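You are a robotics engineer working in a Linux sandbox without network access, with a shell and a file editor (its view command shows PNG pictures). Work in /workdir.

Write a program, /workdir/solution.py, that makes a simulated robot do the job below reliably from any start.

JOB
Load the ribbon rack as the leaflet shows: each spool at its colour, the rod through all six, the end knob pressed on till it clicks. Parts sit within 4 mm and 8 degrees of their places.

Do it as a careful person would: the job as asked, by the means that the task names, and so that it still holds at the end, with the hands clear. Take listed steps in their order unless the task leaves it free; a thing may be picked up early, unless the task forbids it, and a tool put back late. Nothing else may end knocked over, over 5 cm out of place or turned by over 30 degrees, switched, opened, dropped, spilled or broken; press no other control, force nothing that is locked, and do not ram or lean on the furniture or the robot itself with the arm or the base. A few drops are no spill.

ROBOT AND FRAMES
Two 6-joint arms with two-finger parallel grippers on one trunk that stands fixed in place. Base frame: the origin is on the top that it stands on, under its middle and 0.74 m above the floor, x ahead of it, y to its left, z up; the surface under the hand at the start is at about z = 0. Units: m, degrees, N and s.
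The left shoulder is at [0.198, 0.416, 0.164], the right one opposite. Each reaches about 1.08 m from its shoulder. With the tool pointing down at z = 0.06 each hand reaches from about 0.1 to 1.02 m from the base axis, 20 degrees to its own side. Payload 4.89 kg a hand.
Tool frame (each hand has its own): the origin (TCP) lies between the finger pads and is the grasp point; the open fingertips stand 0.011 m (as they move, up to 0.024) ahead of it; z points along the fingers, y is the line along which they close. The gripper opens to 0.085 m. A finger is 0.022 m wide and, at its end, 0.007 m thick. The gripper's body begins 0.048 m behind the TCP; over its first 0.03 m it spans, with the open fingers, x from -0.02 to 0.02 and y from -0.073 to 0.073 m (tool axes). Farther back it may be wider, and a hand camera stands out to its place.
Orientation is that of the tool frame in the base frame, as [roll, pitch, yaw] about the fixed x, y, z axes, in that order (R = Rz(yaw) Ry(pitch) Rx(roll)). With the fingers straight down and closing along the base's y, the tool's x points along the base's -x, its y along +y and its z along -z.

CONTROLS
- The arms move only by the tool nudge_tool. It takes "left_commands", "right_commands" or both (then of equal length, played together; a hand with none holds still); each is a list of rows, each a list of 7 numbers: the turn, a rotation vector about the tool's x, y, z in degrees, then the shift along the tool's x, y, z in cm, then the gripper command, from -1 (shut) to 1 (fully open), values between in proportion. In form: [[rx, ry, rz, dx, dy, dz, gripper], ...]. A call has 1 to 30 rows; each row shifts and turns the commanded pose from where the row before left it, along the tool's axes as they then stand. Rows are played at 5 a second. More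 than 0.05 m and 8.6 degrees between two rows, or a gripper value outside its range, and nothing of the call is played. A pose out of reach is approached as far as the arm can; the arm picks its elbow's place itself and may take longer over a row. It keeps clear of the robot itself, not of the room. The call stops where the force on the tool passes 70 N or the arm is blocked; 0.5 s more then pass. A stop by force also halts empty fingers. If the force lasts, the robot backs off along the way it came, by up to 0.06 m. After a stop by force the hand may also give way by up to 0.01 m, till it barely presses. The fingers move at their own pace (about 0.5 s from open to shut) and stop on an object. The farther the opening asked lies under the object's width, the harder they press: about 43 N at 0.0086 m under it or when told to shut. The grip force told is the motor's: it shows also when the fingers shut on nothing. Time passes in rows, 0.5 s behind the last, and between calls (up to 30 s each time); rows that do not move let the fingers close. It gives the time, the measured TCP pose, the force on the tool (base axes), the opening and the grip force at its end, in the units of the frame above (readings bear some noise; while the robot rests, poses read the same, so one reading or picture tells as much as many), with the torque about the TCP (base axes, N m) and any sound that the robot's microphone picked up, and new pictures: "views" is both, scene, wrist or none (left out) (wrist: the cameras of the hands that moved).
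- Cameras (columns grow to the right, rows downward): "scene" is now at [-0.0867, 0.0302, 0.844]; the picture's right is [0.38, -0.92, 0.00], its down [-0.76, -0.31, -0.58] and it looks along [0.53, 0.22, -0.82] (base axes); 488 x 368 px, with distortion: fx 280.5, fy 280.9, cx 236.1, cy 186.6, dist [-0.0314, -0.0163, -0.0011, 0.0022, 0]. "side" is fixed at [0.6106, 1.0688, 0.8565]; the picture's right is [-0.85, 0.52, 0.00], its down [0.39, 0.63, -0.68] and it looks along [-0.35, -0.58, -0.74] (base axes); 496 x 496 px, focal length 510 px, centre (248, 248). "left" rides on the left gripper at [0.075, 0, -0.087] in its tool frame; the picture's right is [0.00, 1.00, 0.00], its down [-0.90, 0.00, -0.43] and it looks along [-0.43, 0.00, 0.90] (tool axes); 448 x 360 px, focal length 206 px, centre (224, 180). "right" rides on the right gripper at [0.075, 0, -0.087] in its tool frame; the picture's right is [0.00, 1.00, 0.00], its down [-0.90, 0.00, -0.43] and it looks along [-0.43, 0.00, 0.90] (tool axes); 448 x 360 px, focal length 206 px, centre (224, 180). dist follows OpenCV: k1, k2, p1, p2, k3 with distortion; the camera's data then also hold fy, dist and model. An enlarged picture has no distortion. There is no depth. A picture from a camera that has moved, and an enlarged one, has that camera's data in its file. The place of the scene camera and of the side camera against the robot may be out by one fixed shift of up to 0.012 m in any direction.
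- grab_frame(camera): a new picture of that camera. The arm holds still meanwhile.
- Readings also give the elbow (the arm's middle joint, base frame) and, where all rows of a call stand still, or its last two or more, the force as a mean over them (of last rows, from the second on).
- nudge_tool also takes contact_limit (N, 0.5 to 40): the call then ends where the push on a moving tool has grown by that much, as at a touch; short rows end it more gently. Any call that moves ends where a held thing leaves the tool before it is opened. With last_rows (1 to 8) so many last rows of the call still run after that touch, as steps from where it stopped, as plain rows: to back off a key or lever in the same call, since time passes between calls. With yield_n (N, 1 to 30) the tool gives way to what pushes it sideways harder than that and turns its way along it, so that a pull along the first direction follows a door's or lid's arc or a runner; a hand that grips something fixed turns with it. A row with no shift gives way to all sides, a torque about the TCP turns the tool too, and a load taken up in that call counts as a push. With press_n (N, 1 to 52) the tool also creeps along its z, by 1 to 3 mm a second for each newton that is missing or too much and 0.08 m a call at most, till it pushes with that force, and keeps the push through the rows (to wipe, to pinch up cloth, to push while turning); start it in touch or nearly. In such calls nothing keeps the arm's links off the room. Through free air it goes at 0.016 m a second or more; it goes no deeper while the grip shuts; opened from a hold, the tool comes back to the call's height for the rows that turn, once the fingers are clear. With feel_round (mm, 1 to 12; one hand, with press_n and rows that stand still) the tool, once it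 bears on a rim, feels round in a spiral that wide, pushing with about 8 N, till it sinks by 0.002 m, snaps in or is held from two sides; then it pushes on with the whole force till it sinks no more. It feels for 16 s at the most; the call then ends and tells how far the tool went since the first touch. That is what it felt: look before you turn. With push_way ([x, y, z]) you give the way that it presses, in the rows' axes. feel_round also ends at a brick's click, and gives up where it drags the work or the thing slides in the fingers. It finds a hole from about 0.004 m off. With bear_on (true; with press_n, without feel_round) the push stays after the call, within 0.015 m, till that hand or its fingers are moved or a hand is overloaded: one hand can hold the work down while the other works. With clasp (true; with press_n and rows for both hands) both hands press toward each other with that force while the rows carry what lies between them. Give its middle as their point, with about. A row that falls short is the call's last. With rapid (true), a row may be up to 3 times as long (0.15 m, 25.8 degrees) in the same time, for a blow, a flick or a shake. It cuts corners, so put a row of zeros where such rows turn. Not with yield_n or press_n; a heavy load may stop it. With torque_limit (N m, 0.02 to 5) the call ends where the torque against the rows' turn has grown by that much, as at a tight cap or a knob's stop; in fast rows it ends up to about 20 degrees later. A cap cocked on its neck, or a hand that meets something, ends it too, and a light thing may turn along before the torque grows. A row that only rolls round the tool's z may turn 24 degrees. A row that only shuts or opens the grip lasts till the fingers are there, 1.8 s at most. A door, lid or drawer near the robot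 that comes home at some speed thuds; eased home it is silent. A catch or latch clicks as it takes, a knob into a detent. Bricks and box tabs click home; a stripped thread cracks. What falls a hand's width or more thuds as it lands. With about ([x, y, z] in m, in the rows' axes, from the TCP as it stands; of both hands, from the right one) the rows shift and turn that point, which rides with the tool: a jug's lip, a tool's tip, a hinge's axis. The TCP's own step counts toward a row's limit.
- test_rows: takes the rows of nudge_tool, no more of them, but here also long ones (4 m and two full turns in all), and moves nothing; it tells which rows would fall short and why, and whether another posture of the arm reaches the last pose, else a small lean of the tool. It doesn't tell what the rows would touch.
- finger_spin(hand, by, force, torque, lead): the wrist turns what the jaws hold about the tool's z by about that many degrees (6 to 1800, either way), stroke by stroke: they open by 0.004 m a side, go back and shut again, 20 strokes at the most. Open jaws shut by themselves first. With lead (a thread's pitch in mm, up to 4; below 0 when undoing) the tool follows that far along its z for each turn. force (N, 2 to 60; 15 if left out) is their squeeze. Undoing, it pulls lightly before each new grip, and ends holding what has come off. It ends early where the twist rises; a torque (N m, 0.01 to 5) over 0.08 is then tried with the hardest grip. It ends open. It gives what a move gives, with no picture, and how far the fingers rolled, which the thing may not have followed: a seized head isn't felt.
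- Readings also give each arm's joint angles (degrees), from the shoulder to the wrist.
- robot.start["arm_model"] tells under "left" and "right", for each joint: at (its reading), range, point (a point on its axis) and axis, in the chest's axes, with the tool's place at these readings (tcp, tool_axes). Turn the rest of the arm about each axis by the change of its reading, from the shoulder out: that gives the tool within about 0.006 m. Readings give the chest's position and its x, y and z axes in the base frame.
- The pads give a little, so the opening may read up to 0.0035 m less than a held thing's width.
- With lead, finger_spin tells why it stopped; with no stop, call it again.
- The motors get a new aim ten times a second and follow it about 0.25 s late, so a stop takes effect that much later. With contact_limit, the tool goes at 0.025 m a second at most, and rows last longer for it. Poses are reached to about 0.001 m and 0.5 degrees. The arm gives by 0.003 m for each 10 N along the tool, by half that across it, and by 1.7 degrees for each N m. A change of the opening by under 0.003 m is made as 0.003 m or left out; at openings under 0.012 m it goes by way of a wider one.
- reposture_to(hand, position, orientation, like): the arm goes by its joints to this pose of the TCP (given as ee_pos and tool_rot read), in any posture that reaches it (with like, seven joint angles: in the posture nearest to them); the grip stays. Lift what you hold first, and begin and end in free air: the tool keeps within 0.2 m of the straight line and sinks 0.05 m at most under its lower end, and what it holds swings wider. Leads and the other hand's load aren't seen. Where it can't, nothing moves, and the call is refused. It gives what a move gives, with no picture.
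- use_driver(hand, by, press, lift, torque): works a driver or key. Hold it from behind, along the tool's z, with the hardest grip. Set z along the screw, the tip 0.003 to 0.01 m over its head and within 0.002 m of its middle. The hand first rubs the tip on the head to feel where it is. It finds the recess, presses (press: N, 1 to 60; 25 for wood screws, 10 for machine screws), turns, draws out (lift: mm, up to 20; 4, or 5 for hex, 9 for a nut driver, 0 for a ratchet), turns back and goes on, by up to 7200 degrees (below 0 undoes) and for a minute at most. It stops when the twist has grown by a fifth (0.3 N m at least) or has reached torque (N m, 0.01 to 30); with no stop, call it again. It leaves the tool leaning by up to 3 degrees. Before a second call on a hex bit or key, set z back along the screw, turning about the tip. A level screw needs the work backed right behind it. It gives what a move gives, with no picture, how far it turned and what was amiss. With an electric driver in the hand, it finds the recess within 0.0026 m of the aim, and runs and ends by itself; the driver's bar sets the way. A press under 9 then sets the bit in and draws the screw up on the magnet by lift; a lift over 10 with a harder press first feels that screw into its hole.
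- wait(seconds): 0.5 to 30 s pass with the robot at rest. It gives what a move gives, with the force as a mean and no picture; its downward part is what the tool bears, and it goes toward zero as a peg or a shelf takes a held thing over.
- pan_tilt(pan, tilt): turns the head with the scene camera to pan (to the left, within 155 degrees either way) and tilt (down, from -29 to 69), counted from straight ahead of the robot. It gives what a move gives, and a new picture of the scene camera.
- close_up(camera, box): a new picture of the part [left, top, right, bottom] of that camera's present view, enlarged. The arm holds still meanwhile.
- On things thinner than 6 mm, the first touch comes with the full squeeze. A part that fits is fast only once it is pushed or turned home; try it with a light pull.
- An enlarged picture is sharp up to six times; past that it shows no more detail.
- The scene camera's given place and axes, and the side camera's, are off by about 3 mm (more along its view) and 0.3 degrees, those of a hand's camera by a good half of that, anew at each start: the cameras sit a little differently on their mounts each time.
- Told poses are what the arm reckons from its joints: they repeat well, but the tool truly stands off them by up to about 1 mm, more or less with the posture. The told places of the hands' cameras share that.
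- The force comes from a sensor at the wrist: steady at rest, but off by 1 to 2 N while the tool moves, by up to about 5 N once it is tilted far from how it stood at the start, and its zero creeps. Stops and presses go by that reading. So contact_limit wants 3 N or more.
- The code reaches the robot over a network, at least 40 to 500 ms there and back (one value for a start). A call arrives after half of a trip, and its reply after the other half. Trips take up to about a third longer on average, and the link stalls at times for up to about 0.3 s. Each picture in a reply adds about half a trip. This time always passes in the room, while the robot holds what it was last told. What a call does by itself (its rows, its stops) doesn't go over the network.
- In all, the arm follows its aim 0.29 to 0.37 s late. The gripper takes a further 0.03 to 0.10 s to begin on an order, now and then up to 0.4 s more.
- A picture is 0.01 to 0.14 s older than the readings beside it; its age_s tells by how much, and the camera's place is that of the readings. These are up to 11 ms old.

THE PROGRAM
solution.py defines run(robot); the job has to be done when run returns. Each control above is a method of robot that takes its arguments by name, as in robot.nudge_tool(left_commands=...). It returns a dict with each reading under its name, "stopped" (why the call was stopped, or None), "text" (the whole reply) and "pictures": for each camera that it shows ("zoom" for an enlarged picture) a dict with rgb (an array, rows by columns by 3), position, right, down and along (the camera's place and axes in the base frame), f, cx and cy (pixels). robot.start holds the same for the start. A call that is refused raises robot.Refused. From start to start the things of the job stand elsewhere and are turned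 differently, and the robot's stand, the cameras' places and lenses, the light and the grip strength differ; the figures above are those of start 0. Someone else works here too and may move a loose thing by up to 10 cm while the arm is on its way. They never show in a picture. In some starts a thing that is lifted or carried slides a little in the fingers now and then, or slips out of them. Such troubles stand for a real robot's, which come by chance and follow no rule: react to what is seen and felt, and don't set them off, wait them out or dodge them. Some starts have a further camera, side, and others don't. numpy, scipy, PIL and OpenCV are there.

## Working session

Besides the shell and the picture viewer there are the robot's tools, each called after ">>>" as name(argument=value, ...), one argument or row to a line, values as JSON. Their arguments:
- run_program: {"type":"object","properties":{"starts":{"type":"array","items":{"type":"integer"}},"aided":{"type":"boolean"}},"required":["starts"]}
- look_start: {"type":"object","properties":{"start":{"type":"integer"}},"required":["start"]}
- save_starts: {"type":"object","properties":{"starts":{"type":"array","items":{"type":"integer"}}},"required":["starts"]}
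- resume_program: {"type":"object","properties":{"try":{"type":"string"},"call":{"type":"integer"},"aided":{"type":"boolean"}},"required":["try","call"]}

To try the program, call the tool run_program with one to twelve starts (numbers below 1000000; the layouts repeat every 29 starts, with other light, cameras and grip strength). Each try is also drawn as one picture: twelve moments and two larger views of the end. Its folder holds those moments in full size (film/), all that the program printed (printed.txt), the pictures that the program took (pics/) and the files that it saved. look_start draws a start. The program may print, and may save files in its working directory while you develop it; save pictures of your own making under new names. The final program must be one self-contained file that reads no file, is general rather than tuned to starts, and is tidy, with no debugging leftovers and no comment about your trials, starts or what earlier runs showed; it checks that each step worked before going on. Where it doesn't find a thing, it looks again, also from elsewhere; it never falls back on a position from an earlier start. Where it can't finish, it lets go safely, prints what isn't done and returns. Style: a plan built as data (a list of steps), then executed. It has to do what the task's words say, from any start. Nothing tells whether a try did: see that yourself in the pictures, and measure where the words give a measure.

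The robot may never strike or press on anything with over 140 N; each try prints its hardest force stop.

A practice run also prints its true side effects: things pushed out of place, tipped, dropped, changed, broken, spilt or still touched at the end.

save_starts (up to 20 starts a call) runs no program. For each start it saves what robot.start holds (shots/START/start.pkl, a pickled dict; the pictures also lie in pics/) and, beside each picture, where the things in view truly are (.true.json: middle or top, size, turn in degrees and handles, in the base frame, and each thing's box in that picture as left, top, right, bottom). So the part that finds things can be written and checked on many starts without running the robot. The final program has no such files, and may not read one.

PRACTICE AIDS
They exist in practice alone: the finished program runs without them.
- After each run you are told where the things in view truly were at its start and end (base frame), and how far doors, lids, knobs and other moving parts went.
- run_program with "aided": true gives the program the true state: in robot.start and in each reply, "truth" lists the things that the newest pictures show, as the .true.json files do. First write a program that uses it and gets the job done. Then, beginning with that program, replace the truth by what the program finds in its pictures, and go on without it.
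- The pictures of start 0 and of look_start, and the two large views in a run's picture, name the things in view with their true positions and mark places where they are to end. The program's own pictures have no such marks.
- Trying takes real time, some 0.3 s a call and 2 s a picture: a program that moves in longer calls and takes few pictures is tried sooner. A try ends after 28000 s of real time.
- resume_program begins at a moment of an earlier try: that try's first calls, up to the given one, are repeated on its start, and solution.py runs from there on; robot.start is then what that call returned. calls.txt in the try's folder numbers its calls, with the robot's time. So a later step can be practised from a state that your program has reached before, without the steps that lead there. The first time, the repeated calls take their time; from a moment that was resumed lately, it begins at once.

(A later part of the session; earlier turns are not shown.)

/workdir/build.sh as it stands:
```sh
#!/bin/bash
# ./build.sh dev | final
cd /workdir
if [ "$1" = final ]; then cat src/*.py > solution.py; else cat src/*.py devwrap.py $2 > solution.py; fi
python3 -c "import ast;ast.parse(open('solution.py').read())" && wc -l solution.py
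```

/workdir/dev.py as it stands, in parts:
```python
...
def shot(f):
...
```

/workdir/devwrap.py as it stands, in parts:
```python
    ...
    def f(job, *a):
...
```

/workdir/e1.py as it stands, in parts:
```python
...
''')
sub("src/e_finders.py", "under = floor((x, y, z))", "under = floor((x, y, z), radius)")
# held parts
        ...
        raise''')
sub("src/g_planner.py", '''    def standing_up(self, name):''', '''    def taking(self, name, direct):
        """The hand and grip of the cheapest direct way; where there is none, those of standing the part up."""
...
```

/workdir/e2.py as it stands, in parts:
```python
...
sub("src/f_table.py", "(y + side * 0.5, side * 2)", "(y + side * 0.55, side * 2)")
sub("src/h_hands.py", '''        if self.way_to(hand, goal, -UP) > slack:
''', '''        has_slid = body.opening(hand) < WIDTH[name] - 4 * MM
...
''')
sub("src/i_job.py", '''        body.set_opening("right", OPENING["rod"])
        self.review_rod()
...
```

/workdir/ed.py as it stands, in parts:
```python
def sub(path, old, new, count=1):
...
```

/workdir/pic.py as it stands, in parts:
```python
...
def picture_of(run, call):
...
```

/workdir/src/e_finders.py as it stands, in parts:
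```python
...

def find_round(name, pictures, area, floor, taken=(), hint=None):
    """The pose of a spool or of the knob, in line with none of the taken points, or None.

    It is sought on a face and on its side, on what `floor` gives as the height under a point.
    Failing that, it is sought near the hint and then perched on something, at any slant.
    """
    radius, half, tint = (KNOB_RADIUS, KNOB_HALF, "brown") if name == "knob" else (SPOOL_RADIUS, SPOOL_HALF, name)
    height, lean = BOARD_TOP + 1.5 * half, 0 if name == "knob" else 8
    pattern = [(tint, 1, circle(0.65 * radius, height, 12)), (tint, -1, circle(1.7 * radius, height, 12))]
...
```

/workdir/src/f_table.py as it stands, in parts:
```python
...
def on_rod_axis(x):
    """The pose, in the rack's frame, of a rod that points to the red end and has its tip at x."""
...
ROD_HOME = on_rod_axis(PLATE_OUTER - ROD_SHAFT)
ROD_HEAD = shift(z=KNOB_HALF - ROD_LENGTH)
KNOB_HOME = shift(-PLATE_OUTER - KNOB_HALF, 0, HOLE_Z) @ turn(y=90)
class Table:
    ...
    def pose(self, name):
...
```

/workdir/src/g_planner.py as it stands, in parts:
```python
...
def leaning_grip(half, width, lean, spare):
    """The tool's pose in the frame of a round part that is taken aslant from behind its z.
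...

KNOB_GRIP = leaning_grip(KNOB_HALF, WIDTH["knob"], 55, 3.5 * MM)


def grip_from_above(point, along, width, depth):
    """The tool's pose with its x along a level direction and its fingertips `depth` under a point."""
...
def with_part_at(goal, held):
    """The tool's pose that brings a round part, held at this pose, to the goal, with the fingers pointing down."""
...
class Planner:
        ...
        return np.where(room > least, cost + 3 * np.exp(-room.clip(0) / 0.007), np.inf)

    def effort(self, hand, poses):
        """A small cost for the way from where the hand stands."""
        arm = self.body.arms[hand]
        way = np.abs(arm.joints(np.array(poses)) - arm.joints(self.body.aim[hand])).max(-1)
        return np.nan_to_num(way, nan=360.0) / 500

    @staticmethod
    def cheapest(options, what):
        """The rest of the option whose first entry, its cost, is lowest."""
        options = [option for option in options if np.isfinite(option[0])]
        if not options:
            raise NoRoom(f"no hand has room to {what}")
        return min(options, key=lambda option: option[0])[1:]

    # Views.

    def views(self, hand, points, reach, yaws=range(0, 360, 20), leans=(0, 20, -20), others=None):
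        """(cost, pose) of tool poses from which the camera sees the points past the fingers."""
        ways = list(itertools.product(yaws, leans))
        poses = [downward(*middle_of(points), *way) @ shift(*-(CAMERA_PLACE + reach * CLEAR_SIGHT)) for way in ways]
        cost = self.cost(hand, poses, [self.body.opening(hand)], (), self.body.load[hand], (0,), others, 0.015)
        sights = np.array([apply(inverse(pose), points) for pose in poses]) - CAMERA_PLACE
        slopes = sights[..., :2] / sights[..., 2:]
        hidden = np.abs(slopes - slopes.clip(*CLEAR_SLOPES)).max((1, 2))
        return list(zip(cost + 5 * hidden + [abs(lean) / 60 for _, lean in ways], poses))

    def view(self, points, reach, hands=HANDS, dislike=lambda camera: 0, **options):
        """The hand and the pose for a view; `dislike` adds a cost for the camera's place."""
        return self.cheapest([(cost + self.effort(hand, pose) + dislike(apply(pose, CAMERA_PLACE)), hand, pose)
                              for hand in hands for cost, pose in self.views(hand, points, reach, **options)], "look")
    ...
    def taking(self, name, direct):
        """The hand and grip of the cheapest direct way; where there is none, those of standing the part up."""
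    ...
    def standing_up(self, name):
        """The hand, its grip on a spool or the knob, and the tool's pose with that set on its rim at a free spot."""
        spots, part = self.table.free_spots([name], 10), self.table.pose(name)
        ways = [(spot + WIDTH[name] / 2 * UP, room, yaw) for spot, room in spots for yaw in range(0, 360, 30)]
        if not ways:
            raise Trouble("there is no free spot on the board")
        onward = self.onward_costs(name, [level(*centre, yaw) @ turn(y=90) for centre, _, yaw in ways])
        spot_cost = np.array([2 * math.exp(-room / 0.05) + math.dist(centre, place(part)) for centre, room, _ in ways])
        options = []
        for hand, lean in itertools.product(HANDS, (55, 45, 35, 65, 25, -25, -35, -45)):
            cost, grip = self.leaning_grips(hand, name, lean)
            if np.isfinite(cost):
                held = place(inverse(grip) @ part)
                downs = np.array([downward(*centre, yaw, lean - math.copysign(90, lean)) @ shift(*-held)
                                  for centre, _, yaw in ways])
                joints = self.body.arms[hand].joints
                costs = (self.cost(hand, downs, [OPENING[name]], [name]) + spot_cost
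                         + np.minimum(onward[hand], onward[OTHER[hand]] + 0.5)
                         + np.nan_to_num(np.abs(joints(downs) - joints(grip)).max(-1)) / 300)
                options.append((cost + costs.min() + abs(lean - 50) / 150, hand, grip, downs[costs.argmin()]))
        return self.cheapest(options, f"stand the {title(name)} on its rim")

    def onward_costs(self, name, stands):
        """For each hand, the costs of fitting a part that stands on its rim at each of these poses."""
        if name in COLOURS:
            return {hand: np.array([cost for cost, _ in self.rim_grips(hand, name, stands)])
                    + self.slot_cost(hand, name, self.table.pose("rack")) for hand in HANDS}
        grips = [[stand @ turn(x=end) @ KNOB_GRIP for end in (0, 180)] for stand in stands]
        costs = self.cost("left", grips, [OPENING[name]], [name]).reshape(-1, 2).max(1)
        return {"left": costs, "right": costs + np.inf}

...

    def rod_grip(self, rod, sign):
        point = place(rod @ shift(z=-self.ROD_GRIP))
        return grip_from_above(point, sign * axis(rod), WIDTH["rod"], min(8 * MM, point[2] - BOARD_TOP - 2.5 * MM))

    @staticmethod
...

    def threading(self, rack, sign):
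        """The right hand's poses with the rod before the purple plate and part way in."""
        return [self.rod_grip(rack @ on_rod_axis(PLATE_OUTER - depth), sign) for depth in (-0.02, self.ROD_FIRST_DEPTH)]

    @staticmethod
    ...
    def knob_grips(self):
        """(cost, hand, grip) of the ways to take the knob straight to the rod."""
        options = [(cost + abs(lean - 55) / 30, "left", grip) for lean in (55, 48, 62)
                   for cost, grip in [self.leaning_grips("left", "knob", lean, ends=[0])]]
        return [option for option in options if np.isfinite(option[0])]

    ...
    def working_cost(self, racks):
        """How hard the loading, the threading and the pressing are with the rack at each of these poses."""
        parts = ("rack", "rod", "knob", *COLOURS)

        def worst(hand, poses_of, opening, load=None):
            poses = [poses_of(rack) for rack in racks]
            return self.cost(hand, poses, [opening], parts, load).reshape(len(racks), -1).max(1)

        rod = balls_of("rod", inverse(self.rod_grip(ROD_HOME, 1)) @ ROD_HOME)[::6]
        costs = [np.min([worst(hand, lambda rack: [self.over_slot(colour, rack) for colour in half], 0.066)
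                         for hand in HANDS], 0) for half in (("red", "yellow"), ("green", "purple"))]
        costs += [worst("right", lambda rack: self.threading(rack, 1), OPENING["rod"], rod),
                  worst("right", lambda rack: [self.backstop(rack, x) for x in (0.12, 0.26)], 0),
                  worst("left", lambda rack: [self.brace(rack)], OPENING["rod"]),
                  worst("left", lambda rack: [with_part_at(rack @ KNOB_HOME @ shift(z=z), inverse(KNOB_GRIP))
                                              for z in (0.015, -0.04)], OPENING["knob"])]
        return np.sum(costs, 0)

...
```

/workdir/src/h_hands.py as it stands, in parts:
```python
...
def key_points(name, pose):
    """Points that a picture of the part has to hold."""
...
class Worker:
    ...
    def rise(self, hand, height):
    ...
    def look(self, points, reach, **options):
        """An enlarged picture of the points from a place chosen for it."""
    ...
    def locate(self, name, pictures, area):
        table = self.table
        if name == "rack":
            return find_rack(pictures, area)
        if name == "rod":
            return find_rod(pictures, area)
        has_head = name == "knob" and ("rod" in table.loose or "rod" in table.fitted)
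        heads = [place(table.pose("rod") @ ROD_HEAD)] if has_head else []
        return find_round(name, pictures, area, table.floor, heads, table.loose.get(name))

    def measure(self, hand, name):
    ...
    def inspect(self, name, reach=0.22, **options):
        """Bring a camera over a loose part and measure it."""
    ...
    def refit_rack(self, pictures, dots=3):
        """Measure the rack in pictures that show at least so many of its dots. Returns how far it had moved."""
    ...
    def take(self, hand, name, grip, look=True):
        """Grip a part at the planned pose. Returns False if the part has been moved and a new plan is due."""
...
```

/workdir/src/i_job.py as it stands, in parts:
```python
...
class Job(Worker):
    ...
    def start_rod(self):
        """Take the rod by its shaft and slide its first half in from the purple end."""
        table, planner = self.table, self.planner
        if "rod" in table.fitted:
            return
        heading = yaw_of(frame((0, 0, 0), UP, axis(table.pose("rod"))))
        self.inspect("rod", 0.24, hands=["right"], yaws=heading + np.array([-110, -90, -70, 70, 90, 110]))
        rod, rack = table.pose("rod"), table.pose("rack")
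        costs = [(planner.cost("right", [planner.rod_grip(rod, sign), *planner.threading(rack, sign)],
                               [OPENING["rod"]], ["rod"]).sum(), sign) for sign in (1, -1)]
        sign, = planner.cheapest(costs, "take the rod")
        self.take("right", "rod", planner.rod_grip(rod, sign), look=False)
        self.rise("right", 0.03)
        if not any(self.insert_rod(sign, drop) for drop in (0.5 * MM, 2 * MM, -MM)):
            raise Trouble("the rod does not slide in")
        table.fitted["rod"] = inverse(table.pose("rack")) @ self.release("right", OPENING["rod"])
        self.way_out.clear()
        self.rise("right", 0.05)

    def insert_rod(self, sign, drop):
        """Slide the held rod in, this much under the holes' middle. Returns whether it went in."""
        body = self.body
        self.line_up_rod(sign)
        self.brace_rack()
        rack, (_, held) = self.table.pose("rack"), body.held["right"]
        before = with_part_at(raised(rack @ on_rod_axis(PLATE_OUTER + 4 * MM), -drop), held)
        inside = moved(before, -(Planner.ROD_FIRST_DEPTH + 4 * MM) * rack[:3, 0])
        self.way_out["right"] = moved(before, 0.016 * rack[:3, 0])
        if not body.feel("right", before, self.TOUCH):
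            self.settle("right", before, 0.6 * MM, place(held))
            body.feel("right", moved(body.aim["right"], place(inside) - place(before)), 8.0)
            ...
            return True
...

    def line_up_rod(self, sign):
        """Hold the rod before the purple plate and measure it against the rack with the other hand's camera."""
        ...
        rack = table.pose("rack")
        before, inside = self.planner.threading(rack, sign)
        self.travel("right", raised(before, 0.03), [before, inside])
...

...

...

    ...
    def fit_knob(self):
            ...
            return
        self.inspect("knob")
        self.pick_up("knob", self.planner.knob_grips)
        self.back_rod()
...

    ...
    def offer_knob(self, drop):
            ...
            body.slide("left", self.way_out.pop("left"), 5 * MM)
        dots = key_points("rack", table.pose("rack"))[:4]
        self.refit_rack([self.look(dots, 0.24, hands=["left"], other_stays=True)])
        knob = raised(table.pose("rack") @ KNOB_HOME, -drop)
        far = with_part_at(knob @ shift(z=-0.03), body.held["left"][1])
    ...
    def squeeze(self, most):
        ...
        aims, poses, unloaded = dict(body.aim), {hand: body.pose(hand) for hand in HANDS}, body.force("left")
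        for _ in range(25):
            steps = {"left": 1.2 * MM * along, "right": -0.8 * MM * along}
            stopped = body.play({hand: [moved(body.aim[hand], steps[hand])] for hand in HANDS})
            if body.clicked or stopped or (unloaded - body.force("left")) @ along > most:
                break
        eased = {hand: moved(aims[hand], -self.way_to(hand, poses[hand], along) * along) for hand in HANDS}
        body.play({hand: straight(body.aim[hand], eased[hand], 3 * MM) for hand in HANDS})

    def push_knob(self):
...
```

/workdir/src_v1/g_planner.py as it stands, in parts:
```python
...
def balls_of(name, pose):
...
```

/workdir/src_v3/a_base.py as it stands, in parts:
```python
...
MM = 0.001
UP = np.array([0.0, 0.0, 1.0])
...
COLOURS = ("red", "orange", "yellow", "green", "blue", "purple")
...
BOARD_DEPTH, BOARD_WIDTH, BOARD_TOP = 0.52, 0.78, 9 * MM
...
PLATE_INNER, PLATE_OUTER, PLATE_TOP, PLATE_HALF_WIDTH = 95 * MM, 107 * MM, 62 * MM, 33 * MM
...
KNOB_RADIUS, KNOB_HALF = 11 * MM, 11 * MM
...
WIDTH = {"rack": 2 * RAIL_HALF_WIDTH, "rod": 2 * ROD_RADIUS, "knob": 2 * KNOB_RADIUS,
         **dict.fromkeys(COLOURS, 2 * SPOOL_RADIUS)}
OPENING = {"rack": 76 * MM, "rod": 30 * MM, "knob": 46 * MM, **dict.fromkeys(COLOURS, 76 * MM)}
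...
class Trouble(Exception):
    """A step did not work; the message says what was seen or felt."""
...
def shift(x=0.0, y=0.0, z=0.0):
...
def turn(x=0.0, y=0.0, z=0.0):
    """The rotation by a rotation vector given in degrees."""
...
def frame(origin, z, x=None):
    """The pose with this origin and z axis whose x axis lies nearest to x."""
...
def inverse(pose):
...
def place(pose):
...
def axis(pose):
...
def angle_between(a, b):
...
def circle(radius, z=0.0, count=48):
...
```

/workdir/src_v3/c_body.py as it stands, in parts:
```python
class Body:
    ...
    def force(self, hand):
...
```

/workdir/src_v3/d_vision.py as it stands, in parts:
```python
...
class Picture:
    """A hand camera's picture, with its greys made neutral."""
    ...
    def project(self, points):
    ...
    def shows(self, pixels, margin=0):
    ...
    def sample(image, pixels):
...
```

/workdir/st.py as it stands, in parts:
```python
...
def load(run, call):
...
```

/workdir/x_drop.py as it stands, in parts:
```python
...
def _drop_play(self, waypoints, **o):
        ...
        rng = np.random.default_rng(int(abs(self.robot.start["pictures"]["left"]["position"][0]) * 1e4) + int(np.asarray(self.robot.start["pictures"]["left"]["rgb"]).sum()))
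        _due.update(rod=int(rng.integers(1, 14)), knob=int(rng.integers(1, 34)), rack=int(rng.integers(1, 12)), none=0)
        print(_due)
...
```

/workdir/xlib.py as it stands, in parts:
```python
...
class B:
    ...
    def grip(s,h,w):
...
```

View /workdir/v/a.png

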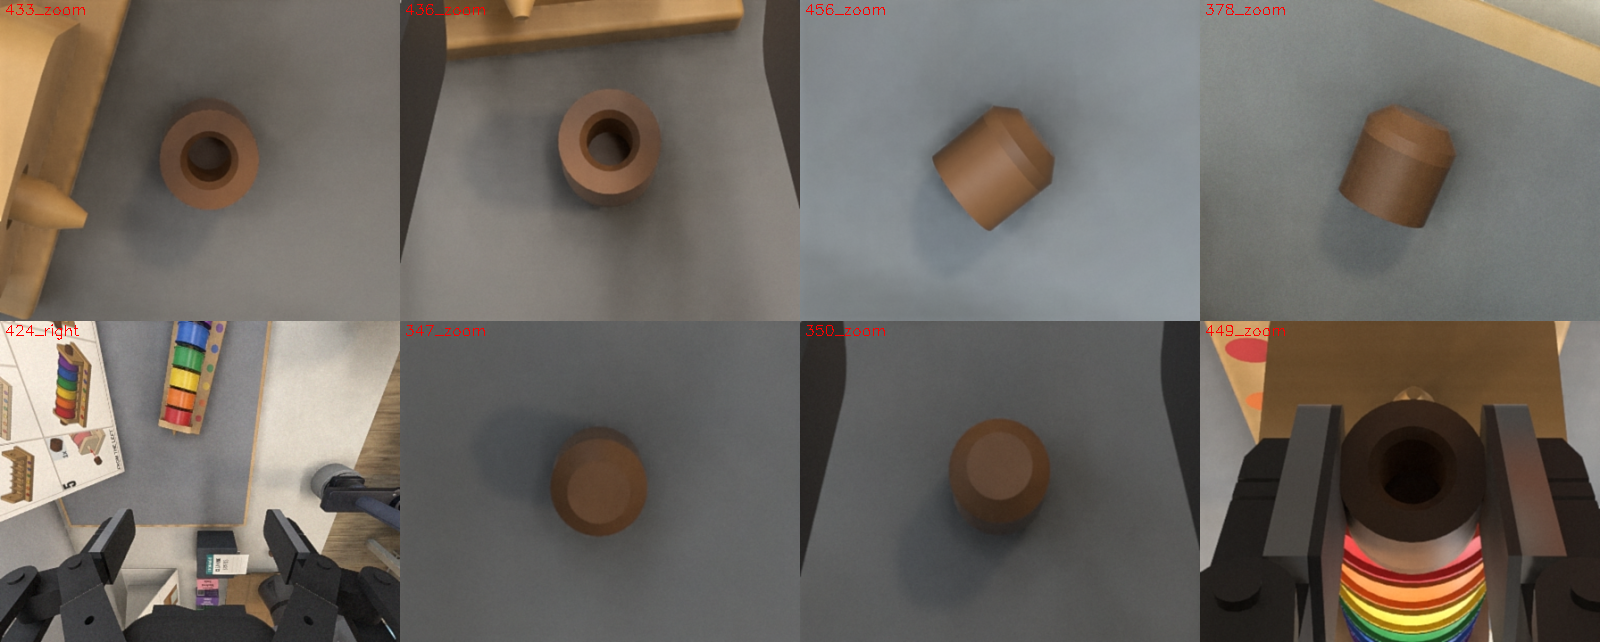

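```bash
cd /workdir && cat > e3.py <<'E'
from ed import sub
# bore up
sub("src/e_finders.py", '''def find_round(name, pictures''', '''def with_bore_seen(knob, pictures):
    """The pose of a knob that stands on an end, turned bore up if its top shows a dark middle."""
    if abs(axis(knob)[2]) < 0.9:
        return knob
    top = place(knob) + KNOB_HALF * UP
    middle, ring = (sum(picture.sample(picture.rgb, picture.project(top + circle(radius))[None]).sum()
                        for picture in pictures if picture.shows(picture.project(top)))
                    for radius in (3.5 * MM, 8.5 * MM))
    return knob @ turn(x=180) if (middle < 0.75 * ring) != (axis(knob)[2] > 0) else knob


def find_round(name, pictures''')
sub("src/h_hands.py", '''        has_head = name == "knob" and ("rod" in table.loose or "rod" in table.fitted)
        heads = [place(table.pose("rod") @ ROD_HEAD)] if has_head else []
        return find_round(name, pictures, area, table.floor, heads, table.loose.get(name))
''', '''        if name in COLOURS:
            return find_round(name, pictures, area, table.floor, hint=table.loose.get(name))
        heads = [place(table.pose("rod") @ ROD_HEAD)] if "rod" in {**table.loose, **table.fitted} else []
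        knob = find_round(name, pictures, area, table.floor, heads, table.loose.get(name))
        return None if knob is None else with_bore_seen(knob, pictures)
''')
# knob grips
sub("src/g_planner.py", '''KNOB_GRIP = leaning_grip(KNOB_HALF, WIDTH["knob"], 55, 3.5 * MM)
''', '''STANDING_KNOB_GRIP, LYING_KNOB_GRIP = (leaning_grip(KNOB_HALF, WIDTH["knob"], lean, 3.5 * MM) for lean in (55, 70))
''')
sub("src/g_planner.py", "turn(x=end) @ KNOB_GRIP for", "turn(x=end) @ LYING_KNOB_GRIP for")
sub("src/g_planner.py", '''                  worst("left", lambda rack: [with_part_at(rack @ KNOB_HOME @ shift(z=z), inverse(KNOB_GRIP))
                                              for z in (0.015, -0.04)], OPENING["knob"])]''', '''                  worst("left", lambda rack: [with_part_at(rack @ KNOB_HOME @ shift(z=z), knob)
                                              for z in (0.015, -0.04)], OPENING["knob"])]''')
sub("src/g_planner.py", '''        rod = balls_of("rod", inverse(self.rod_grip(ROD_HOME, 1)) @ ROD_HOME)[::6]
''', '''        rod, knob = balls_of("rod", inverse(self.rod_grip(ROD_HOME)) @ ROD_HOME)[::6], inverse(STANDING_KNOB_GRIP)
''')
sub("src/g_planner.py", "self.threading(rack, 1), OPENING", "self.threading(rack), OPENING")
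sub("src/g_planner.py", "for lean in (55, 48, 62)", "for lean in (55, 48, 62, 70, 76)")
sub("src/g_planner.py", '''        ways = [(spot + WIDTH[name] / 2 * UP, room, yaw) for''', '''        height = max(WIDTH[name] / 2, 0.015)
        ways = [(spot + height * UP, room, yaw) for''')
sub("src/g_planner.py", "(55, 45, 35, 65, 25, -25, -35, -45)", "(55, 45, 35, 65, 74, 25, -25, -35, -45)")
# rod grips
sub("src/g_planner.py", '''    def rod_grip(self, rod, sign):
        point = place(rod @ shift(z=-self.ROD_GRIP))
        return grip_from_above(point, sign * axis(rod), WIDTH["rod"], min(8 * MM, point[2] - BOARD_TOP - 2.5 * MM))
''', '''    @staticmethod
    def rod_grip(rod, sign=1, back=ROD_GRIP, depth=8 * MM):
        """The tool's pose on the shaft, `back` from the tip, with the camera toward the tip or, by sign, away."""
        point = place(rod @ shift(z=-back))
        return grip_from_above(point, sign * axis(rod), WIDTH["rod"], min(depth, point[2] - BOARD_TOP - 2.5 * MM))

    def rod_taking(self):
        """The right hand's grip on the loose rod, and its poses for threading with that grip."""
        rod, rack, options = self.table.pose("rod"), self.table.pose("rack"), []
        for sign, aside, depth in itertools.product((1, -1), (0, -16, 16, -32, 32), (8, 2)):
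            back = self.ROD_GRIP + aside * MM
            poses = [self.rod_grip(rod, sign, back, depth * MM), *self.threading(rack, sign, back)]
            cost = self.cost("right", poses, [WIDTH["rod"], OPENING["rod"]], ["rod"]).sum()
            options.append((cost + abs(aside) / 10 + (8 - depth), poses[0], poses[1:]))
        return self.cheapest(options, "take the rod")
''')
sub("src/g_planner.py", '''    def threading(self, rack, sign):
        """The right hand's poses with the rod before the purple plate and part way in."""
        return [self.rod_grip(rack @ on_rod_axis(PLATE_OUTER - depth), sign) for depth in (-0.02, self.ROD_FIRST_DEPTH)]
''', '''    def threading(self, rack, sign=1, back=ROD_GRIP):
        """The right hand's poses with the rod before the purple plate and part way in."""
        return [self.rod_grip(rack @ on_rod_axis(PLATE_OUTER - depth), sign, back)
                for depth in (-0.02, self.ROD_FIRST_DEPTH)]
''')
sub("src/g_planner.py", '''        """The right hand's grip on the loose rod, and its poses for threading with that grip."""''', '''        """The right hand's grip on the loose rod, and the sign and the distance from the tip that it has."""''')
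sub("src/g_planner.py", "poses[0], poses[1:]))\n        return self.cheapest(options, \"take the rod\")", "poses[0], (sign, back)))\n        return self.cheapest(options, \"take the rod\")")
sub("src/i_job.py", '''        rod, rack = table.pose("rod"), table.pose("rack")
        costs = [(planner.cost("right", [planner.rod_grip(rod, sign), *planner.threading(rack, sign)],
                               [OPENING["rod"]], ["rod"]).sum(), sign) for sign in (1, -1)]
        sign, = planner.cheapest(costs, "take the rod")
        self.take("right", "rod", planner.rod_grip(rod, sign), look=False)
        self.rise("right", 0.03)
        if not any(self.insert_rod(sign, drop)''', '''        grip, hold = self.planner.rod_taking()
        self.take("right", "rod", grip, look=False)
        self.rise("right", 0.03)
        if not any(self.insert_rod(hold, drop)''')
sub("src/i_job.py", '''        table, planner = self.table, self.planner
        if "rod" in table.fitted:''', '''        table = self.table
        if "rod" in table.fitted:''')
sub("src/i_job.py", "def insert_rod(self, sign, drop):", "def insert_rod(self, hold, drop):")
sub("src/i_job.py", "self.line_up_rod(sign)", "self.line_up_rod(hold)")
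sub("src/i_job.py", "def line_up_rod(self, sign):", "def line_up_rod(self, hold):")
sub("src/i_job.py", "self.planner.threading(rack, sign)", "self.planner.threading(rack, *hold)")
# look at the rack before the knob is taken
sub("src/i_job.py", '''        self.inspect("knob")
''', '''        self.refit_rack([self.look(key_points("rack", table.pose("rack"))[:4], 0.24, hands=["left"])])
        self.inspect("knob")
''')
sub("src/i_job.py", '''        dots = key_points("rack", table.pose("rack"))[:4]
        self.refit_rack([self.look(dots, 0.24, hands=["left"], other_stays=True)])
''', '')
sub("src/i_job.py", '''        for _ in range(25):
            steps = {"left": 1.2 * MM * along, "right": -0.8 * MM * along}
''', '''        steps = {"left": 1.2 * MM * along, "right": -0.8 * MM * along}
        for _ in range(25):
''')
sub("src/i_job.py", '''(unloaded - body.force("left")) @ along > most:
                break
''', '''(unloaded - body.force("left")) @ along > most:
                break
        else:
            raise Trouble("the hands find nothing to press on")
''')
E
python3 e3.py && cat > t9.py <<'E'
from st import *
import os, time, re
from pic import picture_of
def states(run): return sorted(int(f[6:9]) for f in os.listdir('runs/' + run) if f.startswith('state'))
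def last_state(run, what):
    return [c for c in states(run) if pickle.load(open(f'runs/{run}/state_{c:03d}.pkl', 'rb'))["what"].startswith(what)][-1]
for s in (115, 117, 122, 121):
    run = f'026_start{s}'; job = load(run, last_state(run, "press the knob")); P, T = job.planner, job.table
    L = open(f'runs/{run}/log.txt').read(); m = re.findall(r"locate knob: (\[.*?\]) z(\[.*?\])", L)[-1]
    T.loose["knob"] = frame(np.array(eval(m[0])) * MM, eval(m[1]) if s != 121 else UP)
    t0 = time.time()
    try:
        h, g, stand = P.taking("knob", P.knob_grips()); print(s, h, round(angle_between(axis(g), axis(T.loose["knob"]))), None if stand is None else (np.round(place(stand), 3), np.round(axis(stand), 2)), round(time.time() - t0, 1))
    except Trouble as e: print(s, e)
run = '026_start116'; job = load(run, last_state(run, "start the rod")); P, T = job.planner, job.table
print(np.round(place(T.pose("rod")), 3), np.round(axis(T.pose("rod")), 3), np.round(place(T.pose("rest")), 3))
try: print(P.rod_taking()[1])
except Trouble as e: print(e)
# bore test on all knob pictures
out = []
for run in sorted(os.path.basename(d) for d in glob.glob('runs/02[56]_*')):
    lines = open(f'runs/{run}/log.txt').read().split("\n"); st = pickle.load(open(f'runs/{run}/state_{states(run)[-1]:03d}.pkl', 'rb'))
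    for a, b in zip(lines, lines[1:]):
        m, n = re.match(r"\s+#(\d+) t=None close_up {'camera': '(\w+)'", a), re.match(r"\s+locate knob: (\[.*?\]) z(\[.*?\]).*tilt (\d+)", b)
        if m and n and n[3] in ("0", "180"):
            sh = shot(picture_of(run, int(m[1]))); p = Picture({**sh, "position": sh["position"] - np.median(st["offsets"][m[2]], 0)}, st["mount"][m[2]])
            top = np.array(eval(n[1])) * MM + KNOB_HALF * UP
            mid, ring = (p.sample(p.rgb, p.project(top + circle(r))[None]).sum() for r in (3.5 * MM, 8.5 * MM))
            out.append((n[3], round(float(mid / ring), 2)))
for t in ("0", "180"): print(t, sorted(v for k, v in out if k == t))
E
python3 t9.py
```

```text
115 no hand has room to stand the knob on its rim
117 left 76 None 0.0
122 left 76 None 0.0
121 left 125 (array([0.417, 0.597, 0.038]), array([-0.29,  0.5 , -0.82])) 0.6
[0.462 0.25  0.032] [0.143 0.989 0.035] [0.458 0.137 0.009]
(-1, 0.15999999999999998)
0 [1.11, 1.18, 1.18, 1.21, 1.21, 1.24, 1.24, 1.24, 1.25, 1.26, 1.26, 1.27, 1.28, 1.28, 1.29, 1.3, 1.31, 1.31, 1.32, 1.33, 1.33, 1.33, 1.34, 1.34, 1.36, 1.37, 1.37, 1.39, 1.4, 1.41, 1.42, 1.45, 1.47, 1.53, 1.54, 1.55, 1.59]
180 [0.26, 0.27, 0.27, 0.28, 0.29, 0.29, 0.31, 0.32, 0.33, 0.4, 0.42, 0.43, 0.43, 0.46, 0.47, 0.49, 0.5, 0.52]
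```

```bash
cd /workdir && for s in 113 114 116 121 122; do echo $s; sed -n '/DROP rod/,$p' runs/026_start$s/log.txt | grep "locate rod" | cut -c1-150 | head -2; done; grep -B6 -A1 "TROUBLE the left hand fell" runs/026_start122/log.txt | cut -c1-180; sed -i 's/knob=int(rng.integers(1, 34))/knob=int(rng.integers(1, 16))/; s/rod=int(rng.integers(1, 14))/rod=int(rng.integers(4, 12))/; s/, rack=int(rng.integers(1, 12))//' x_drop.py; ./build.sh dev x_drop.py
```

```text
113
    locate rod: [444.0, 256.8, 29.9] z[0.03, 1.0, 0.0] yaw 88.3 ERR [-0.7, -1.7, -0.1] true yaw 178.0 tilt 90
    locate rod: [444.3, 258.5, 29.8] z[0.026, 1.0, 0.0] yaw 88.5 ERR [0.0, 0.0, -0.2] true yaw 178.0 tilt 90
114
    locate rod: [456.0, -322.9, 30.0] z[-0.008, 1.0, 0.0] yaw 90.4 ERR [-0.1, -1.4, 0.0] true yaw -179.0 tilt 90
    locate rod: [456.3, -321.8, 29.8] z[-0.007, 1.0, 0.0] yaw 90.4 ERR [0.1, -0.3, -0.2] true yaw -179.0 tilt 90
116
    locate rod: [459.5, 252.4, 30.0] z[0.145, 0.989, 0.0] yaw 81.6 ERR [10.4, 2.2, 13.0] true yaw -173.0 tilt 92
    locate rod: [434.6, 251.2, 13.8] z[0.024, 0.999, -0.026] yaw -91.4 ERR [0.6, -0.3, 0.1] true yaw -173.0 tilt 92
121
    locate rod: [459.9, 262.1, 29.9] z[0.027, 1.0, 0.0] yaw 88.4 ERR [0.5, -0.4, -0.1] true yaw 179.0 tilt 90
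    locate rod: [459.0, 262.4, 29.8] z[0.025, 1.0, 0.0] yaw 88.6 ERR [-0.0, -0.1, -0.2] true yaw 179.0 tilt 90
122
    locate rod: [447.0, 253.6, 29.8] z[0.019, 1.0, 0.0] yaw 88.9 ERR [0.6, 0.1, -0.2] true yaw -1.0 tilt 90
    locate rod: [446.2, 254.0, 29.7] z[0.015, 1.0, 0.0] yaw 89.1 ERR [0.3, 0.6, -0.3] true yaw -1.0 tilt 90
    locate orange: [377.0, 556.9, 23.6] z[-0.002, 0.003, -1.0] yaw 0.0 ERR [0.0, 0.9, 1.6] true yaw -91.0 tilt 0
  #116 t=242.0  {'cl': 5.0} left x5 at [374.9, 562.1, 95.4] miss [-0.2, -0.7, -0.6] 0.33deg F [-2.0, 1.4, -2.7] w 76.0  
  #117 t=245.4  {'cl': 5.0} left x12 at [374.9, 562.6, 35.8] miss [-0.2, -0.2, -0.2] 0.36deg F [-1.9, 0.6, -2.5] w 76.0  
  #118 t=247.5   left x1 at [374.8, 562.7, 36.2] miss [-0.3, -0.1, 0.2] 0.11deg F [-2.0, 0.4, -2.8] w 55.9  
  #119 t=248.9   left x2 at [374.9, 562.8, 70.9] miss [-0.2, -0.0, -0.1] 0.03deg F [-2.0, 0.9, -4.2] w 55.9  
  #120 t=253.7   left x15 at [394.8, 539.5, 78.6] miss [0.3, -1.4, 10.3] 0.91deg F [-3.9, -2.8, 38.2] w 38.1  
!! TROUBLE the left hand fell short of its aim
== let go (call 120, cpu 10)
2097 solution.py
```

>>> run_program(
  starts=[116,121,123,124,125,126],
  aided=true,
)

```text
start 116: the program ran to its end; ended at 761 s after 389 calls; force stops 0; side effects: none; picture: runs/027_start116/film.png
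truly, at the start (base frame, m): ribbon rack middle [0.338, 0.327, 0.04], turned -107.0 degrees; red ribbon spool middle [0.203, 0.082, 0.02], turned -100.0 degrees; orange ribbon spool middle [0.399, 0.531, 0.022], turned 61.0 degrees; yellow ribbon spool middle [0.197, 0.18, 0.019], turned 55.0 degrees; green ribbon spool middle [0.319, 0.666, 0.022], turned 77.0 degrees; blue ribbon spool middle [0.4, 0.697, 0.022], turned 5.0 degrees; purple ribbon spool middle [0.256, 0.584, 0.022], turned 95.0 degrees; spool rod middle [0.458, 0.138, 0.03], turned 180.0 degrees; rod end knob middle [0.487, 0.533, 0.02], turned 115.0 degrees; storage label middle [0.267, 0.825, 0.075], turned -90.0 degrees; rod rest middle [0.457, 0.14, 0.02], turned -90.0 degrees; label feeder middle [0.293, 0.825, 0.038], turned -90.0 degrees; washing soda box middle [0.317, 0.965, 0.018], turned 3.0 degrees; liner box middle [0.317, 1.05, 0.02], turned -2.0 degrees; polishing cloth middle [0.285, -0.185, 0.019], its own corners [[0.326, -0.287, 0.002], [0.292, -0.167, 0.001], [0.291, -0.086, 0.001], [0.172, -0.256, 0.001]], 35% lying open; grey work board middle [0.472, 0.34, 0.005], turned -90.0 degrees
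truly, at the end (base frame, m): ribbon rack middle [0.364, 0.342, 0.04], turned -91.0 degrees; red ribbon spool middle [0.371, 0.423, 0.051], turned -1.0 degrees; orange ribbon spool middle [0.37, 0.391, 0.051], turned 179.0 degrees; yellow ribbon spool middle [0.37, 0.359, 0.051], turned 179.0 degrees; green ribbon spool middle [0.369, 0.327, 0.051], turned -1.0 degrees; blue ribbon spool middle [0.369, 0.296, 0.051], turned -1.0 degrees; purple ribbon spool middle [0.368, 0.263, 0.051], turned -1.0 degrees; spool rod middle [0.369, 0.338, 0.053], turned 179.0 degrees; rod end knob middle [0.371, 0.461, 0.053], turned -1.0 degrees; ribbon rack leaflet middle [0.631, 0.34, 0.142], turned -90.0 degrees; grey work board middle [0.472, 0.34, 0.005], turned -90.0 degrees; polishing cloth middle [0.285, -0.185, 0.019], its own corners [[0.326, -0.287, 0.002], [0.292, -0.167, 0.001], [0.291, -0.086, 0.001], [0.172, -0.256, 0.001]], 35% lying open; rod rest middle [0.458, 0.14, 0.02], turned -90.0 degrees
{'rod': 7, 'knob': 2, 'none': 0}
dropping rod [0.4   0.054 0.13 ]
Could not start the rod in the purple end: the rod has slipped out of the fingers.
dropping knob [0.482 0.546 0.07 ]
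Could not press the knob on at the red end: the knob has slipped out of the fingers.
The rack is loaded and the knob has clicked.

start 121: the program ran to its end; ended at 778 s after 407 calls; force stops 0; side effects: none; picture: runs/027_start121/film.png
truly, at the start (base frame, m): ribbon rack middle [0.333, 0.359, 0.04], turned 104.0 degrees; red ribbon spool middle [0.316, 0.017, 0.022], turned -172.0 degrees; orange ribbon spool middle [0.385, 0.53, 0.022], turned -13.0 degrees; yellow ribbon spool middle [0.201, 0.115, 0.02], turned -67.0 degrees; green ribbon spool middle [0.244, 0.679, 0.022], turned 71.0 degrees; blue ribbon spool middle [0.363, 0.697, 0.022], turned -147.0 degrees; purple ribbon spool middle [0.234, 0.594, 0.022], turned 76.0 degrees; spool rod middle [0.458, 0.138, 0.03], turned 180.0 degrees; rod end knob middle [0.47, 0.482, 0.02], turned -40.0 degrees; storage label middle [0.267, 0.825, 0.075], turned -90.0 degrees; label feeder middle [0.293, 0.825, 0.038], turned -90.0 degrees; rod rest middle [0.457, 0.14, 0.02], turned -90.0 degrees; washing soda box middle [0.317, 0.965, 0.018], turned 3.0 degrees; liner box middle [0.317, 1.05, 0.02], turned -2.0 degrees; ribbon rack leaflet middle [0.631, 0.34, 0.142], turned -90.0 degrees; carton leaflet middle [0.516, 1.14, 0.133], turned -90.0 degrees
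truly, at the end (base frame, m): ribbon rack middle [0.363, 0.343, 0.04], turned -90.0 degrees; red ribbon spool middle [0.37, 0.424, 0.051], turned 180.0 degrees; orange ribbon spool middle [0.369, 0.392, 0.051], turned 0.0 degrees; yellow ribbon spool middle [0.369, 0.359, 0.051], turned 0.0 degrees; green ribbon spool middle [0.369, 0.328, 0.051], turned 180.0 degrees; blue ribbon spool middle [0.369, 0.296, 0.051], turned 180.0 degrees; purple ribbon spool middle [0.369, 0.264, 0.051], turned 0.0 degrees; spool rod middle [0.369, 0.339, 0.053], turned 180.0 degrees; rod end knob middle [0.37, 0.461, 0.053], turned 0.0 degrees; ribbon rack leaflet middle [0.631, 0.34, 0.142], turned -90.0 degrees; grey work board middle [0.472, 0.34, 0.005], turned -90.0 degrees; polishing cloth middle [0.285, -0.185, 0.019], its own corners [[0.326, -0.287, 0.002], [0.292, -0.167, 0.001], [0.291, -0.086, 0.001], [0.172, -0.256, 0.001]], 35% lying open; rod rest middle [0.459, 0.14, 0.02], turned -90.0 degrees
{'rod': 5, 'knob': 14, 'none': 0}
dropping rod [0.458 0.086 0.13 ]
Could not start the rod in the purple end: the rod has slipped out of the fingers.
dropping knob [0.42  0.499 0.082]
Could not press the knob on at the red end: the knob has slipped out of the fingers.
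The rack is loaded and the knob has clicked.

start 123: the program ran to its end; ended at 805 s after 412 calls; force stops 0; side effects: none; picture: runs/027_start123/film.png
truly, at the start (base frame, m): ribbon rack middle [0.322, -0.177, 0.04], turned -178.0 degrees; red ribbon spool middle [0.282, -0.535, 0.022], turned 109.0 degrees; orange ribbon spool middle [0.338, -0.026, 0.022], turned 25.0 degrees; yellow ribbon spool middle [0.162, -0.489, 0.022], turned -156.0 degrees; green ribbon spool middle [0.146, 0.059, 0.019], turned 138.0 degrees; blue ribbon spool middle [0.329, 0.115, 0.022], turned 22.0 degrees; purple ribbon spool middle [0.195, -0.04, 0.022], turned -122.0 degrees; spool rod middle [0.406, -0.428, 0.03], turned -180.0 degrees; rod end knob middle [0.411, 0.028, 0.02], turned 14.0 degrees; ribbon rack leaflet middle [0.578, -0.225, 0.142], turned -90.0 degrees; grey work board middle [0.42, -0.226, 0.005], turned -90.0 degrees; rod rest middle [0.406, -0.426, 0.02], turned -90.0 degrees; storage label middle [0.217, 0.275, 0.075], turned -90.0 degrees; label feeder middle [0.243, 0.275, 0.038], turned -90.0 degrees
truly, at the end (base frame, m): ribbon rack middle [0.311, -0.22, 0.04], turned -90.0 degrees; red ribbon spool middle [0.317, -0.139, 0.051], turned -180.0 degrees; orange ribbon spool middle [0.317, -0.171, 0.051], turned 0.0 degrees; yellow ribbon spool middle [0.317, -0.203, 0.051], turned 0.0 degrees; green ribbon spool middle [0.317, -0.235, 0.051], turned 0.0 degrees; blue ribbon spool middle [0.317, -0.268, 0.051], turned 0.0 degrees; purple ribbon spool middle [0.317, -0.299, 0.051], turned -180.0 degrees; spool rod middle [0.317, -0.225, 0.053], turned -180.0 degrees; rod end knob middle [0.316, -0.102,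 0.053], turned 0.0 degrees; carton leaflet middle [0.466, 0.59, 0.133], turned -90.0 degrees; ribbon rack leaflet middle [0.578, -0.225, 0.142], turned -90.0 degrees; grey work board middle [0.42, -0.226, 0.005], turned -90.0 degrees; rod rest middle [0.406, -0.426, 0.02], turned -90.0 degrees; liner box middle [0.267, 0.5, 0.02], turned -2.0 degrees
{'rod': 4, 'knob': 3, 'none': 0}
Could not stand the rack where both ends can be reached: the left hand touched something on its way in.
dropping rod [ 0.406 -0.481  0.1  ]
Could not start the rod in the purple end: the rod has slipped out of the fingers.
dropping knob [0.406 0.009 0.072]
Could not press the knob on at the red end: the knob has slipped out of the fingers.
The rack is loaded and the knob has clicked.

start 124: the program ran to its end; ended at 817 s after 374 calls; force stops 0; side effects: none; picture: runs/027_start124/film.png
truly, at the start (base frame, m): ribbon rack middle [0.353, 0.394, 0.04], turned 170.0 degrees; red ribbon spool middle [0.196, 0.074, 0.019], turned -41.0 degrees; orange ribbon spool middle [0.382, 0.56, 0.022], turned -90.0 degrees; yellow ribbon spool middle [0.29, 0.097, 0.022], turned -111.0 degrees; green ribbon spool middle [0.292, 0.706, 0.022], turned -111.0 degrees; blue ribbon spool middle [0.435, 0.718, 0.022], turned 9.0 degrees; purple ribbon spool middle [0.269, 0.531, 0.022], turned 150.0 degrees; spool rod middle [0.458, 0.138, 0.03], turned 180.0 degrees; rod end knob middle [0.466, 0.521, 0.02], turned 41.0 degrees; storage label middle [0.267, 0.825, 0.075], turned -90.0 degrees; rod rest middle [0.457, 0.14, 0.02], turned -90.0 degrees; label feeder middle [0.293, 0.825, 0.038], turned -90.0 degrees; washing soda box middle [0.317, 0.965, 0.018],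 turned 3.0 degrees; liner box middle [0.317, 1.05, 0.02], turned -2.0 degrees; polishing cloth middle [0.285, -0.185, 0.019], its own corners [[0.326, -0.287, 0.002], [0.292, -0.167, 0.001], [0.291, -0.086, 0.001], [0.172, -0.256, 0.001]], 35% lying open; ribbon rack leaflet middle [0.631, 0.34, 0.142], turned -90.0 degrees
truly, at the end (base frame, m): ribbon rack middle [0.379, 0.372, 0.04], turned -90.0 degrees; red ribbon spool middle [0.385, 0.453, 0.051], turned 0.0 degrees; orange ribbon spool middle [0.385, 0.421, 0.051], turned 0.0 degrees; yellow ribbon spool middle [0.385, 0.389, 0.051], turned 0.0 degrees; green ribbon spool middle [0.385, 0.357, 0.051], turned 180.0 degrees; blue ribbon spool middle [0.384, 0.325, 0.051], turned 0.0 degrees; purple ribbon spool middle [0.384, 0.293, 0.051], turned 0.0 degrees; spool rod middle [0.385, 0.368, 0.053], turned 180.0 degrees; rod end knob middle [0.385, 0.491, 0.053], turned 180.0 degrees; ribbon rack leaflet middle [0.631, 0.34, 0.142], turned -90.0 degrees; grey work board middle [0.472, 0.34, 0.005], turned -90.0 degrees; polishing cloth middle [0.285, -0.185, 0.019], its own corners [[0.326, -0.287, 0.002], [0.292, -0.167, 0.001], [0.291, -0.086, 0.001], [0.172, -0.256, 0.001]], 35% lying open; rod rest middle [0.457, 0.14, 0.02], turned -90.0 degrees
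{'rod': 10, 'knob': 14, 'none': 0}
dropping knob [0.425 0.534 0.083]
Could not press the knob on at the red end: the knob has slipped out of the fingers.
The rack is loaded and the knob has clicked.

start 125: the program ran to its end; ended at 740 s after 396 calls; force stops 0; side effects: none; picture: runs/027_start125/film.png
truly, at the start (base frame, m): ribbon rack middle [0.317, 0.326, 0.04], turned -81.0 degrees; red ribbon spool middle [0.202, 0.049, 0.022], turned -116.0 degrees; orange ribbon spool middle [0.367, 0.534, 0.022], turned -89.0 degrees; yellow ribbon spool middle [0.281, 0.103, 0.022], turned -89.0 degrees; green ribbon spool middle [0.199, 0.632, 0.022], turned 116.0 degrees; blue ribbon spool middle [0.38, 0.607, 0.022], turned -95.0 degrees; purple ribbon spool middle [0.211, 0.438, 0.022], turned -2.0 degrees; spool rod middle [0.447, 0.112, 0.03], turned -179.0 degrees; rod end knob middle [0.453, 0.577, 0.02], turned 95.0 degrees; storage label middle [0.267, 0.825, 0.075], turned -90.0 degrees; label feeder middle [0.293, 0.825, 0.038], turned -90.0 degrees; washing soda box middle [0.317, 0.965, 0.018], turned 3.0 degrees; liner box middle [0.317, 1.05, 0.02], turned -2.0 degrees; rod rest middle [0.446, 0.115, 0.02], turned -89.0 degrees; polishing cloth middle [0.285, -0.185, 0.019], its own corners [[0.326, -0.287, 0.002], [0.292, -0.167, 0.001], [0.291, -0.086, 0.001], [0.172, -0.256, 0.001]], 35% lying open; carton leaflet middle [0.516, 1.14, 0.133], turned -90.0 degrees
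truly, at the end (base frame, m): ribbon rack middle [0.352, 0.329, 0.04], turned -90.0 degrees; red ribbon spool middle [0.358, 0.411, 0.051], turned 0.0 degrees; orange ribbon spool middle [0.358, 0.378, 0.051], turned 180.0 degrees; yellow ribbon spool middle [0.358, 0.346, 0.051], turned 0.0 degrees; green ribbon spool middle [0.358, 0.314, 0.051], turned 0.0 degrees; blue ribbon spool middle [0.358, 0.282, 0.051], turned 180.0 degrees; purple ribbon spool middle [0.357, 0.25, 0.051], turned 180.0 degrees; spool rod middle [0.358, 0.325, 0.053], turned 180.0 degrees; rod end knob middle [0.358, 0.448, 0.053], turned 180.0 degrees; ribbon rack leaflet middle [0.617, 0.316, 0.142], turned -89.0 degrees; grey work board middle [0.459, 0.315, 0.005], turned -89.0 degrees; polishing cloth middle [0.285, -0.185, 0.019], its own corners [[0.326, -0.287, 0.002], [0.292, -0.167, 0.001], [0.291, -0.086, 0.001], [0.172, -0.256, 0.001]], 35% lying open; rod rest middle [0.447, 0.115, 0.02], turned -89.0 degrees
{'rod': 6, 'knob': 7, 'none': 0}
dropping rod [0.415 0.047 0.13 ]
Could not start the rod in the purple end: the rod has slipped out of the fingers.
dropping knob [0.439 0.562 0.077]
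Could not press the knob on at the red end: the knob has slipped out of the fingers.
The rack is loaded and the knob has clicked.

start 126: the program ran to its end; ended at 895 s after 418 calls; force stops 0; side effects: none; picture: runs/027_start126/film.png
truly, at the start (base frame, m): ribbon rack middle [0.31, 0.396, 0.04], turned -9.0 degrees; red ribbon spool middle [0.252, -0.005, 0.022], turned -126.0 degrees; orange ribbon spool middle [0.332, 0.556, 0.022], turned -75.0 degrees; yellow ribbon spool middle [0.205, 0.209, 0.022], turned -59.0 degrees; green ribbon spool middle [0.263, 0.671, 0.022], turned 83.0 degrees; blue ribbon spool middle [0.419, 0.643, 0.022], turned -159.0 degrees; purple ribbon spool middle [0.236, 0.561, 0.022], turned -48.0 degrees; spool rod middle [0.438, 0.122, 0.03], turned -180.0 degrees; rod end knob middle [0.437, 0.523, 0.02], turned -142.0 degrees; storage label middle [0.267, 0.825, 0.075], turned -90.0 degrees; rod rest middle [0.437, 0.124, 0.02], turned -90.0 degrees; label feeder middle [0.293, 0.825, 0.038], turned -90.0 degrees; washing soda box middle [0.317, 0.965, 0.018], turned 3.0 degrees; liner box middle [0.317, 1.05, 0.02], turned -2.0 degrees; ribbon rack leaflet middle [0.611, 0.324, 0.142], turned -90.0 degrees; carton leaflet middle [0.516, 1.14, 0.133], turned -90.0 degrees
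truly, at the end (base frame, m): ribbon rack middle [0.358, 0.358, 0.04], turned -90.0 degrees; red ribbon spool middle [0.364, 0.439, 0.051], turned 0.0 degrees; orange ribbon spool middle [0.364, 0.406, 0.051], turned 0.0 degrees; yellow ribbon spool middle [0.364, 0.374, 0.051], turned 0.0 degrees; green ribbon spool middle [0.364, 0.343, 0.051], turned 0.0 degrees; blue ribbon spool middle [0.364, 0.311, 0.051], turned 180.0 degrees; purple ribbon spool middle [0.364, 0.278, 0.051], turned 180.0 degrees; spool rod middle [0.364, 0.354, 0.053], turned 180.0 degrees; rod end knob middle [0.364, 0.476, 0.053], turned 0.0 degrees; ribbon rack leaflet middle [0.611, 0.324, 0.142], turned -90.0 degrees; grey work board middle [0.452, 0.324, 0.005], turned -90.0 degrees; polishing cloth middle [0.285, -0.185, 0.019], its own corners [[0.326, -0.287, 0.002], [0.292, -0.167, 0.001], [0.291, -0.086, 0.001], [0.172, -0.256, 0.001]], 35% lying open; rod rest middle [0.437, 0.124, 0.02], turned -90.0 degrees
{'rod': 11, 'knob': 5, 'none': 0}
Could not put the purple spool at its dot: the left hand was stopped on its way: stopped in row 2 (left hand): the held thing left the tool; the commanded pose is now the measured one.
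Could not press the knob on at the red end: the knob has slipped out of the fingers.
dropping knob [0.438 0.535 0.071]
Could not press the knob on at the red end: the knob has slipped out of the fingers.
The rack is loaded and the knob has clicked.
```

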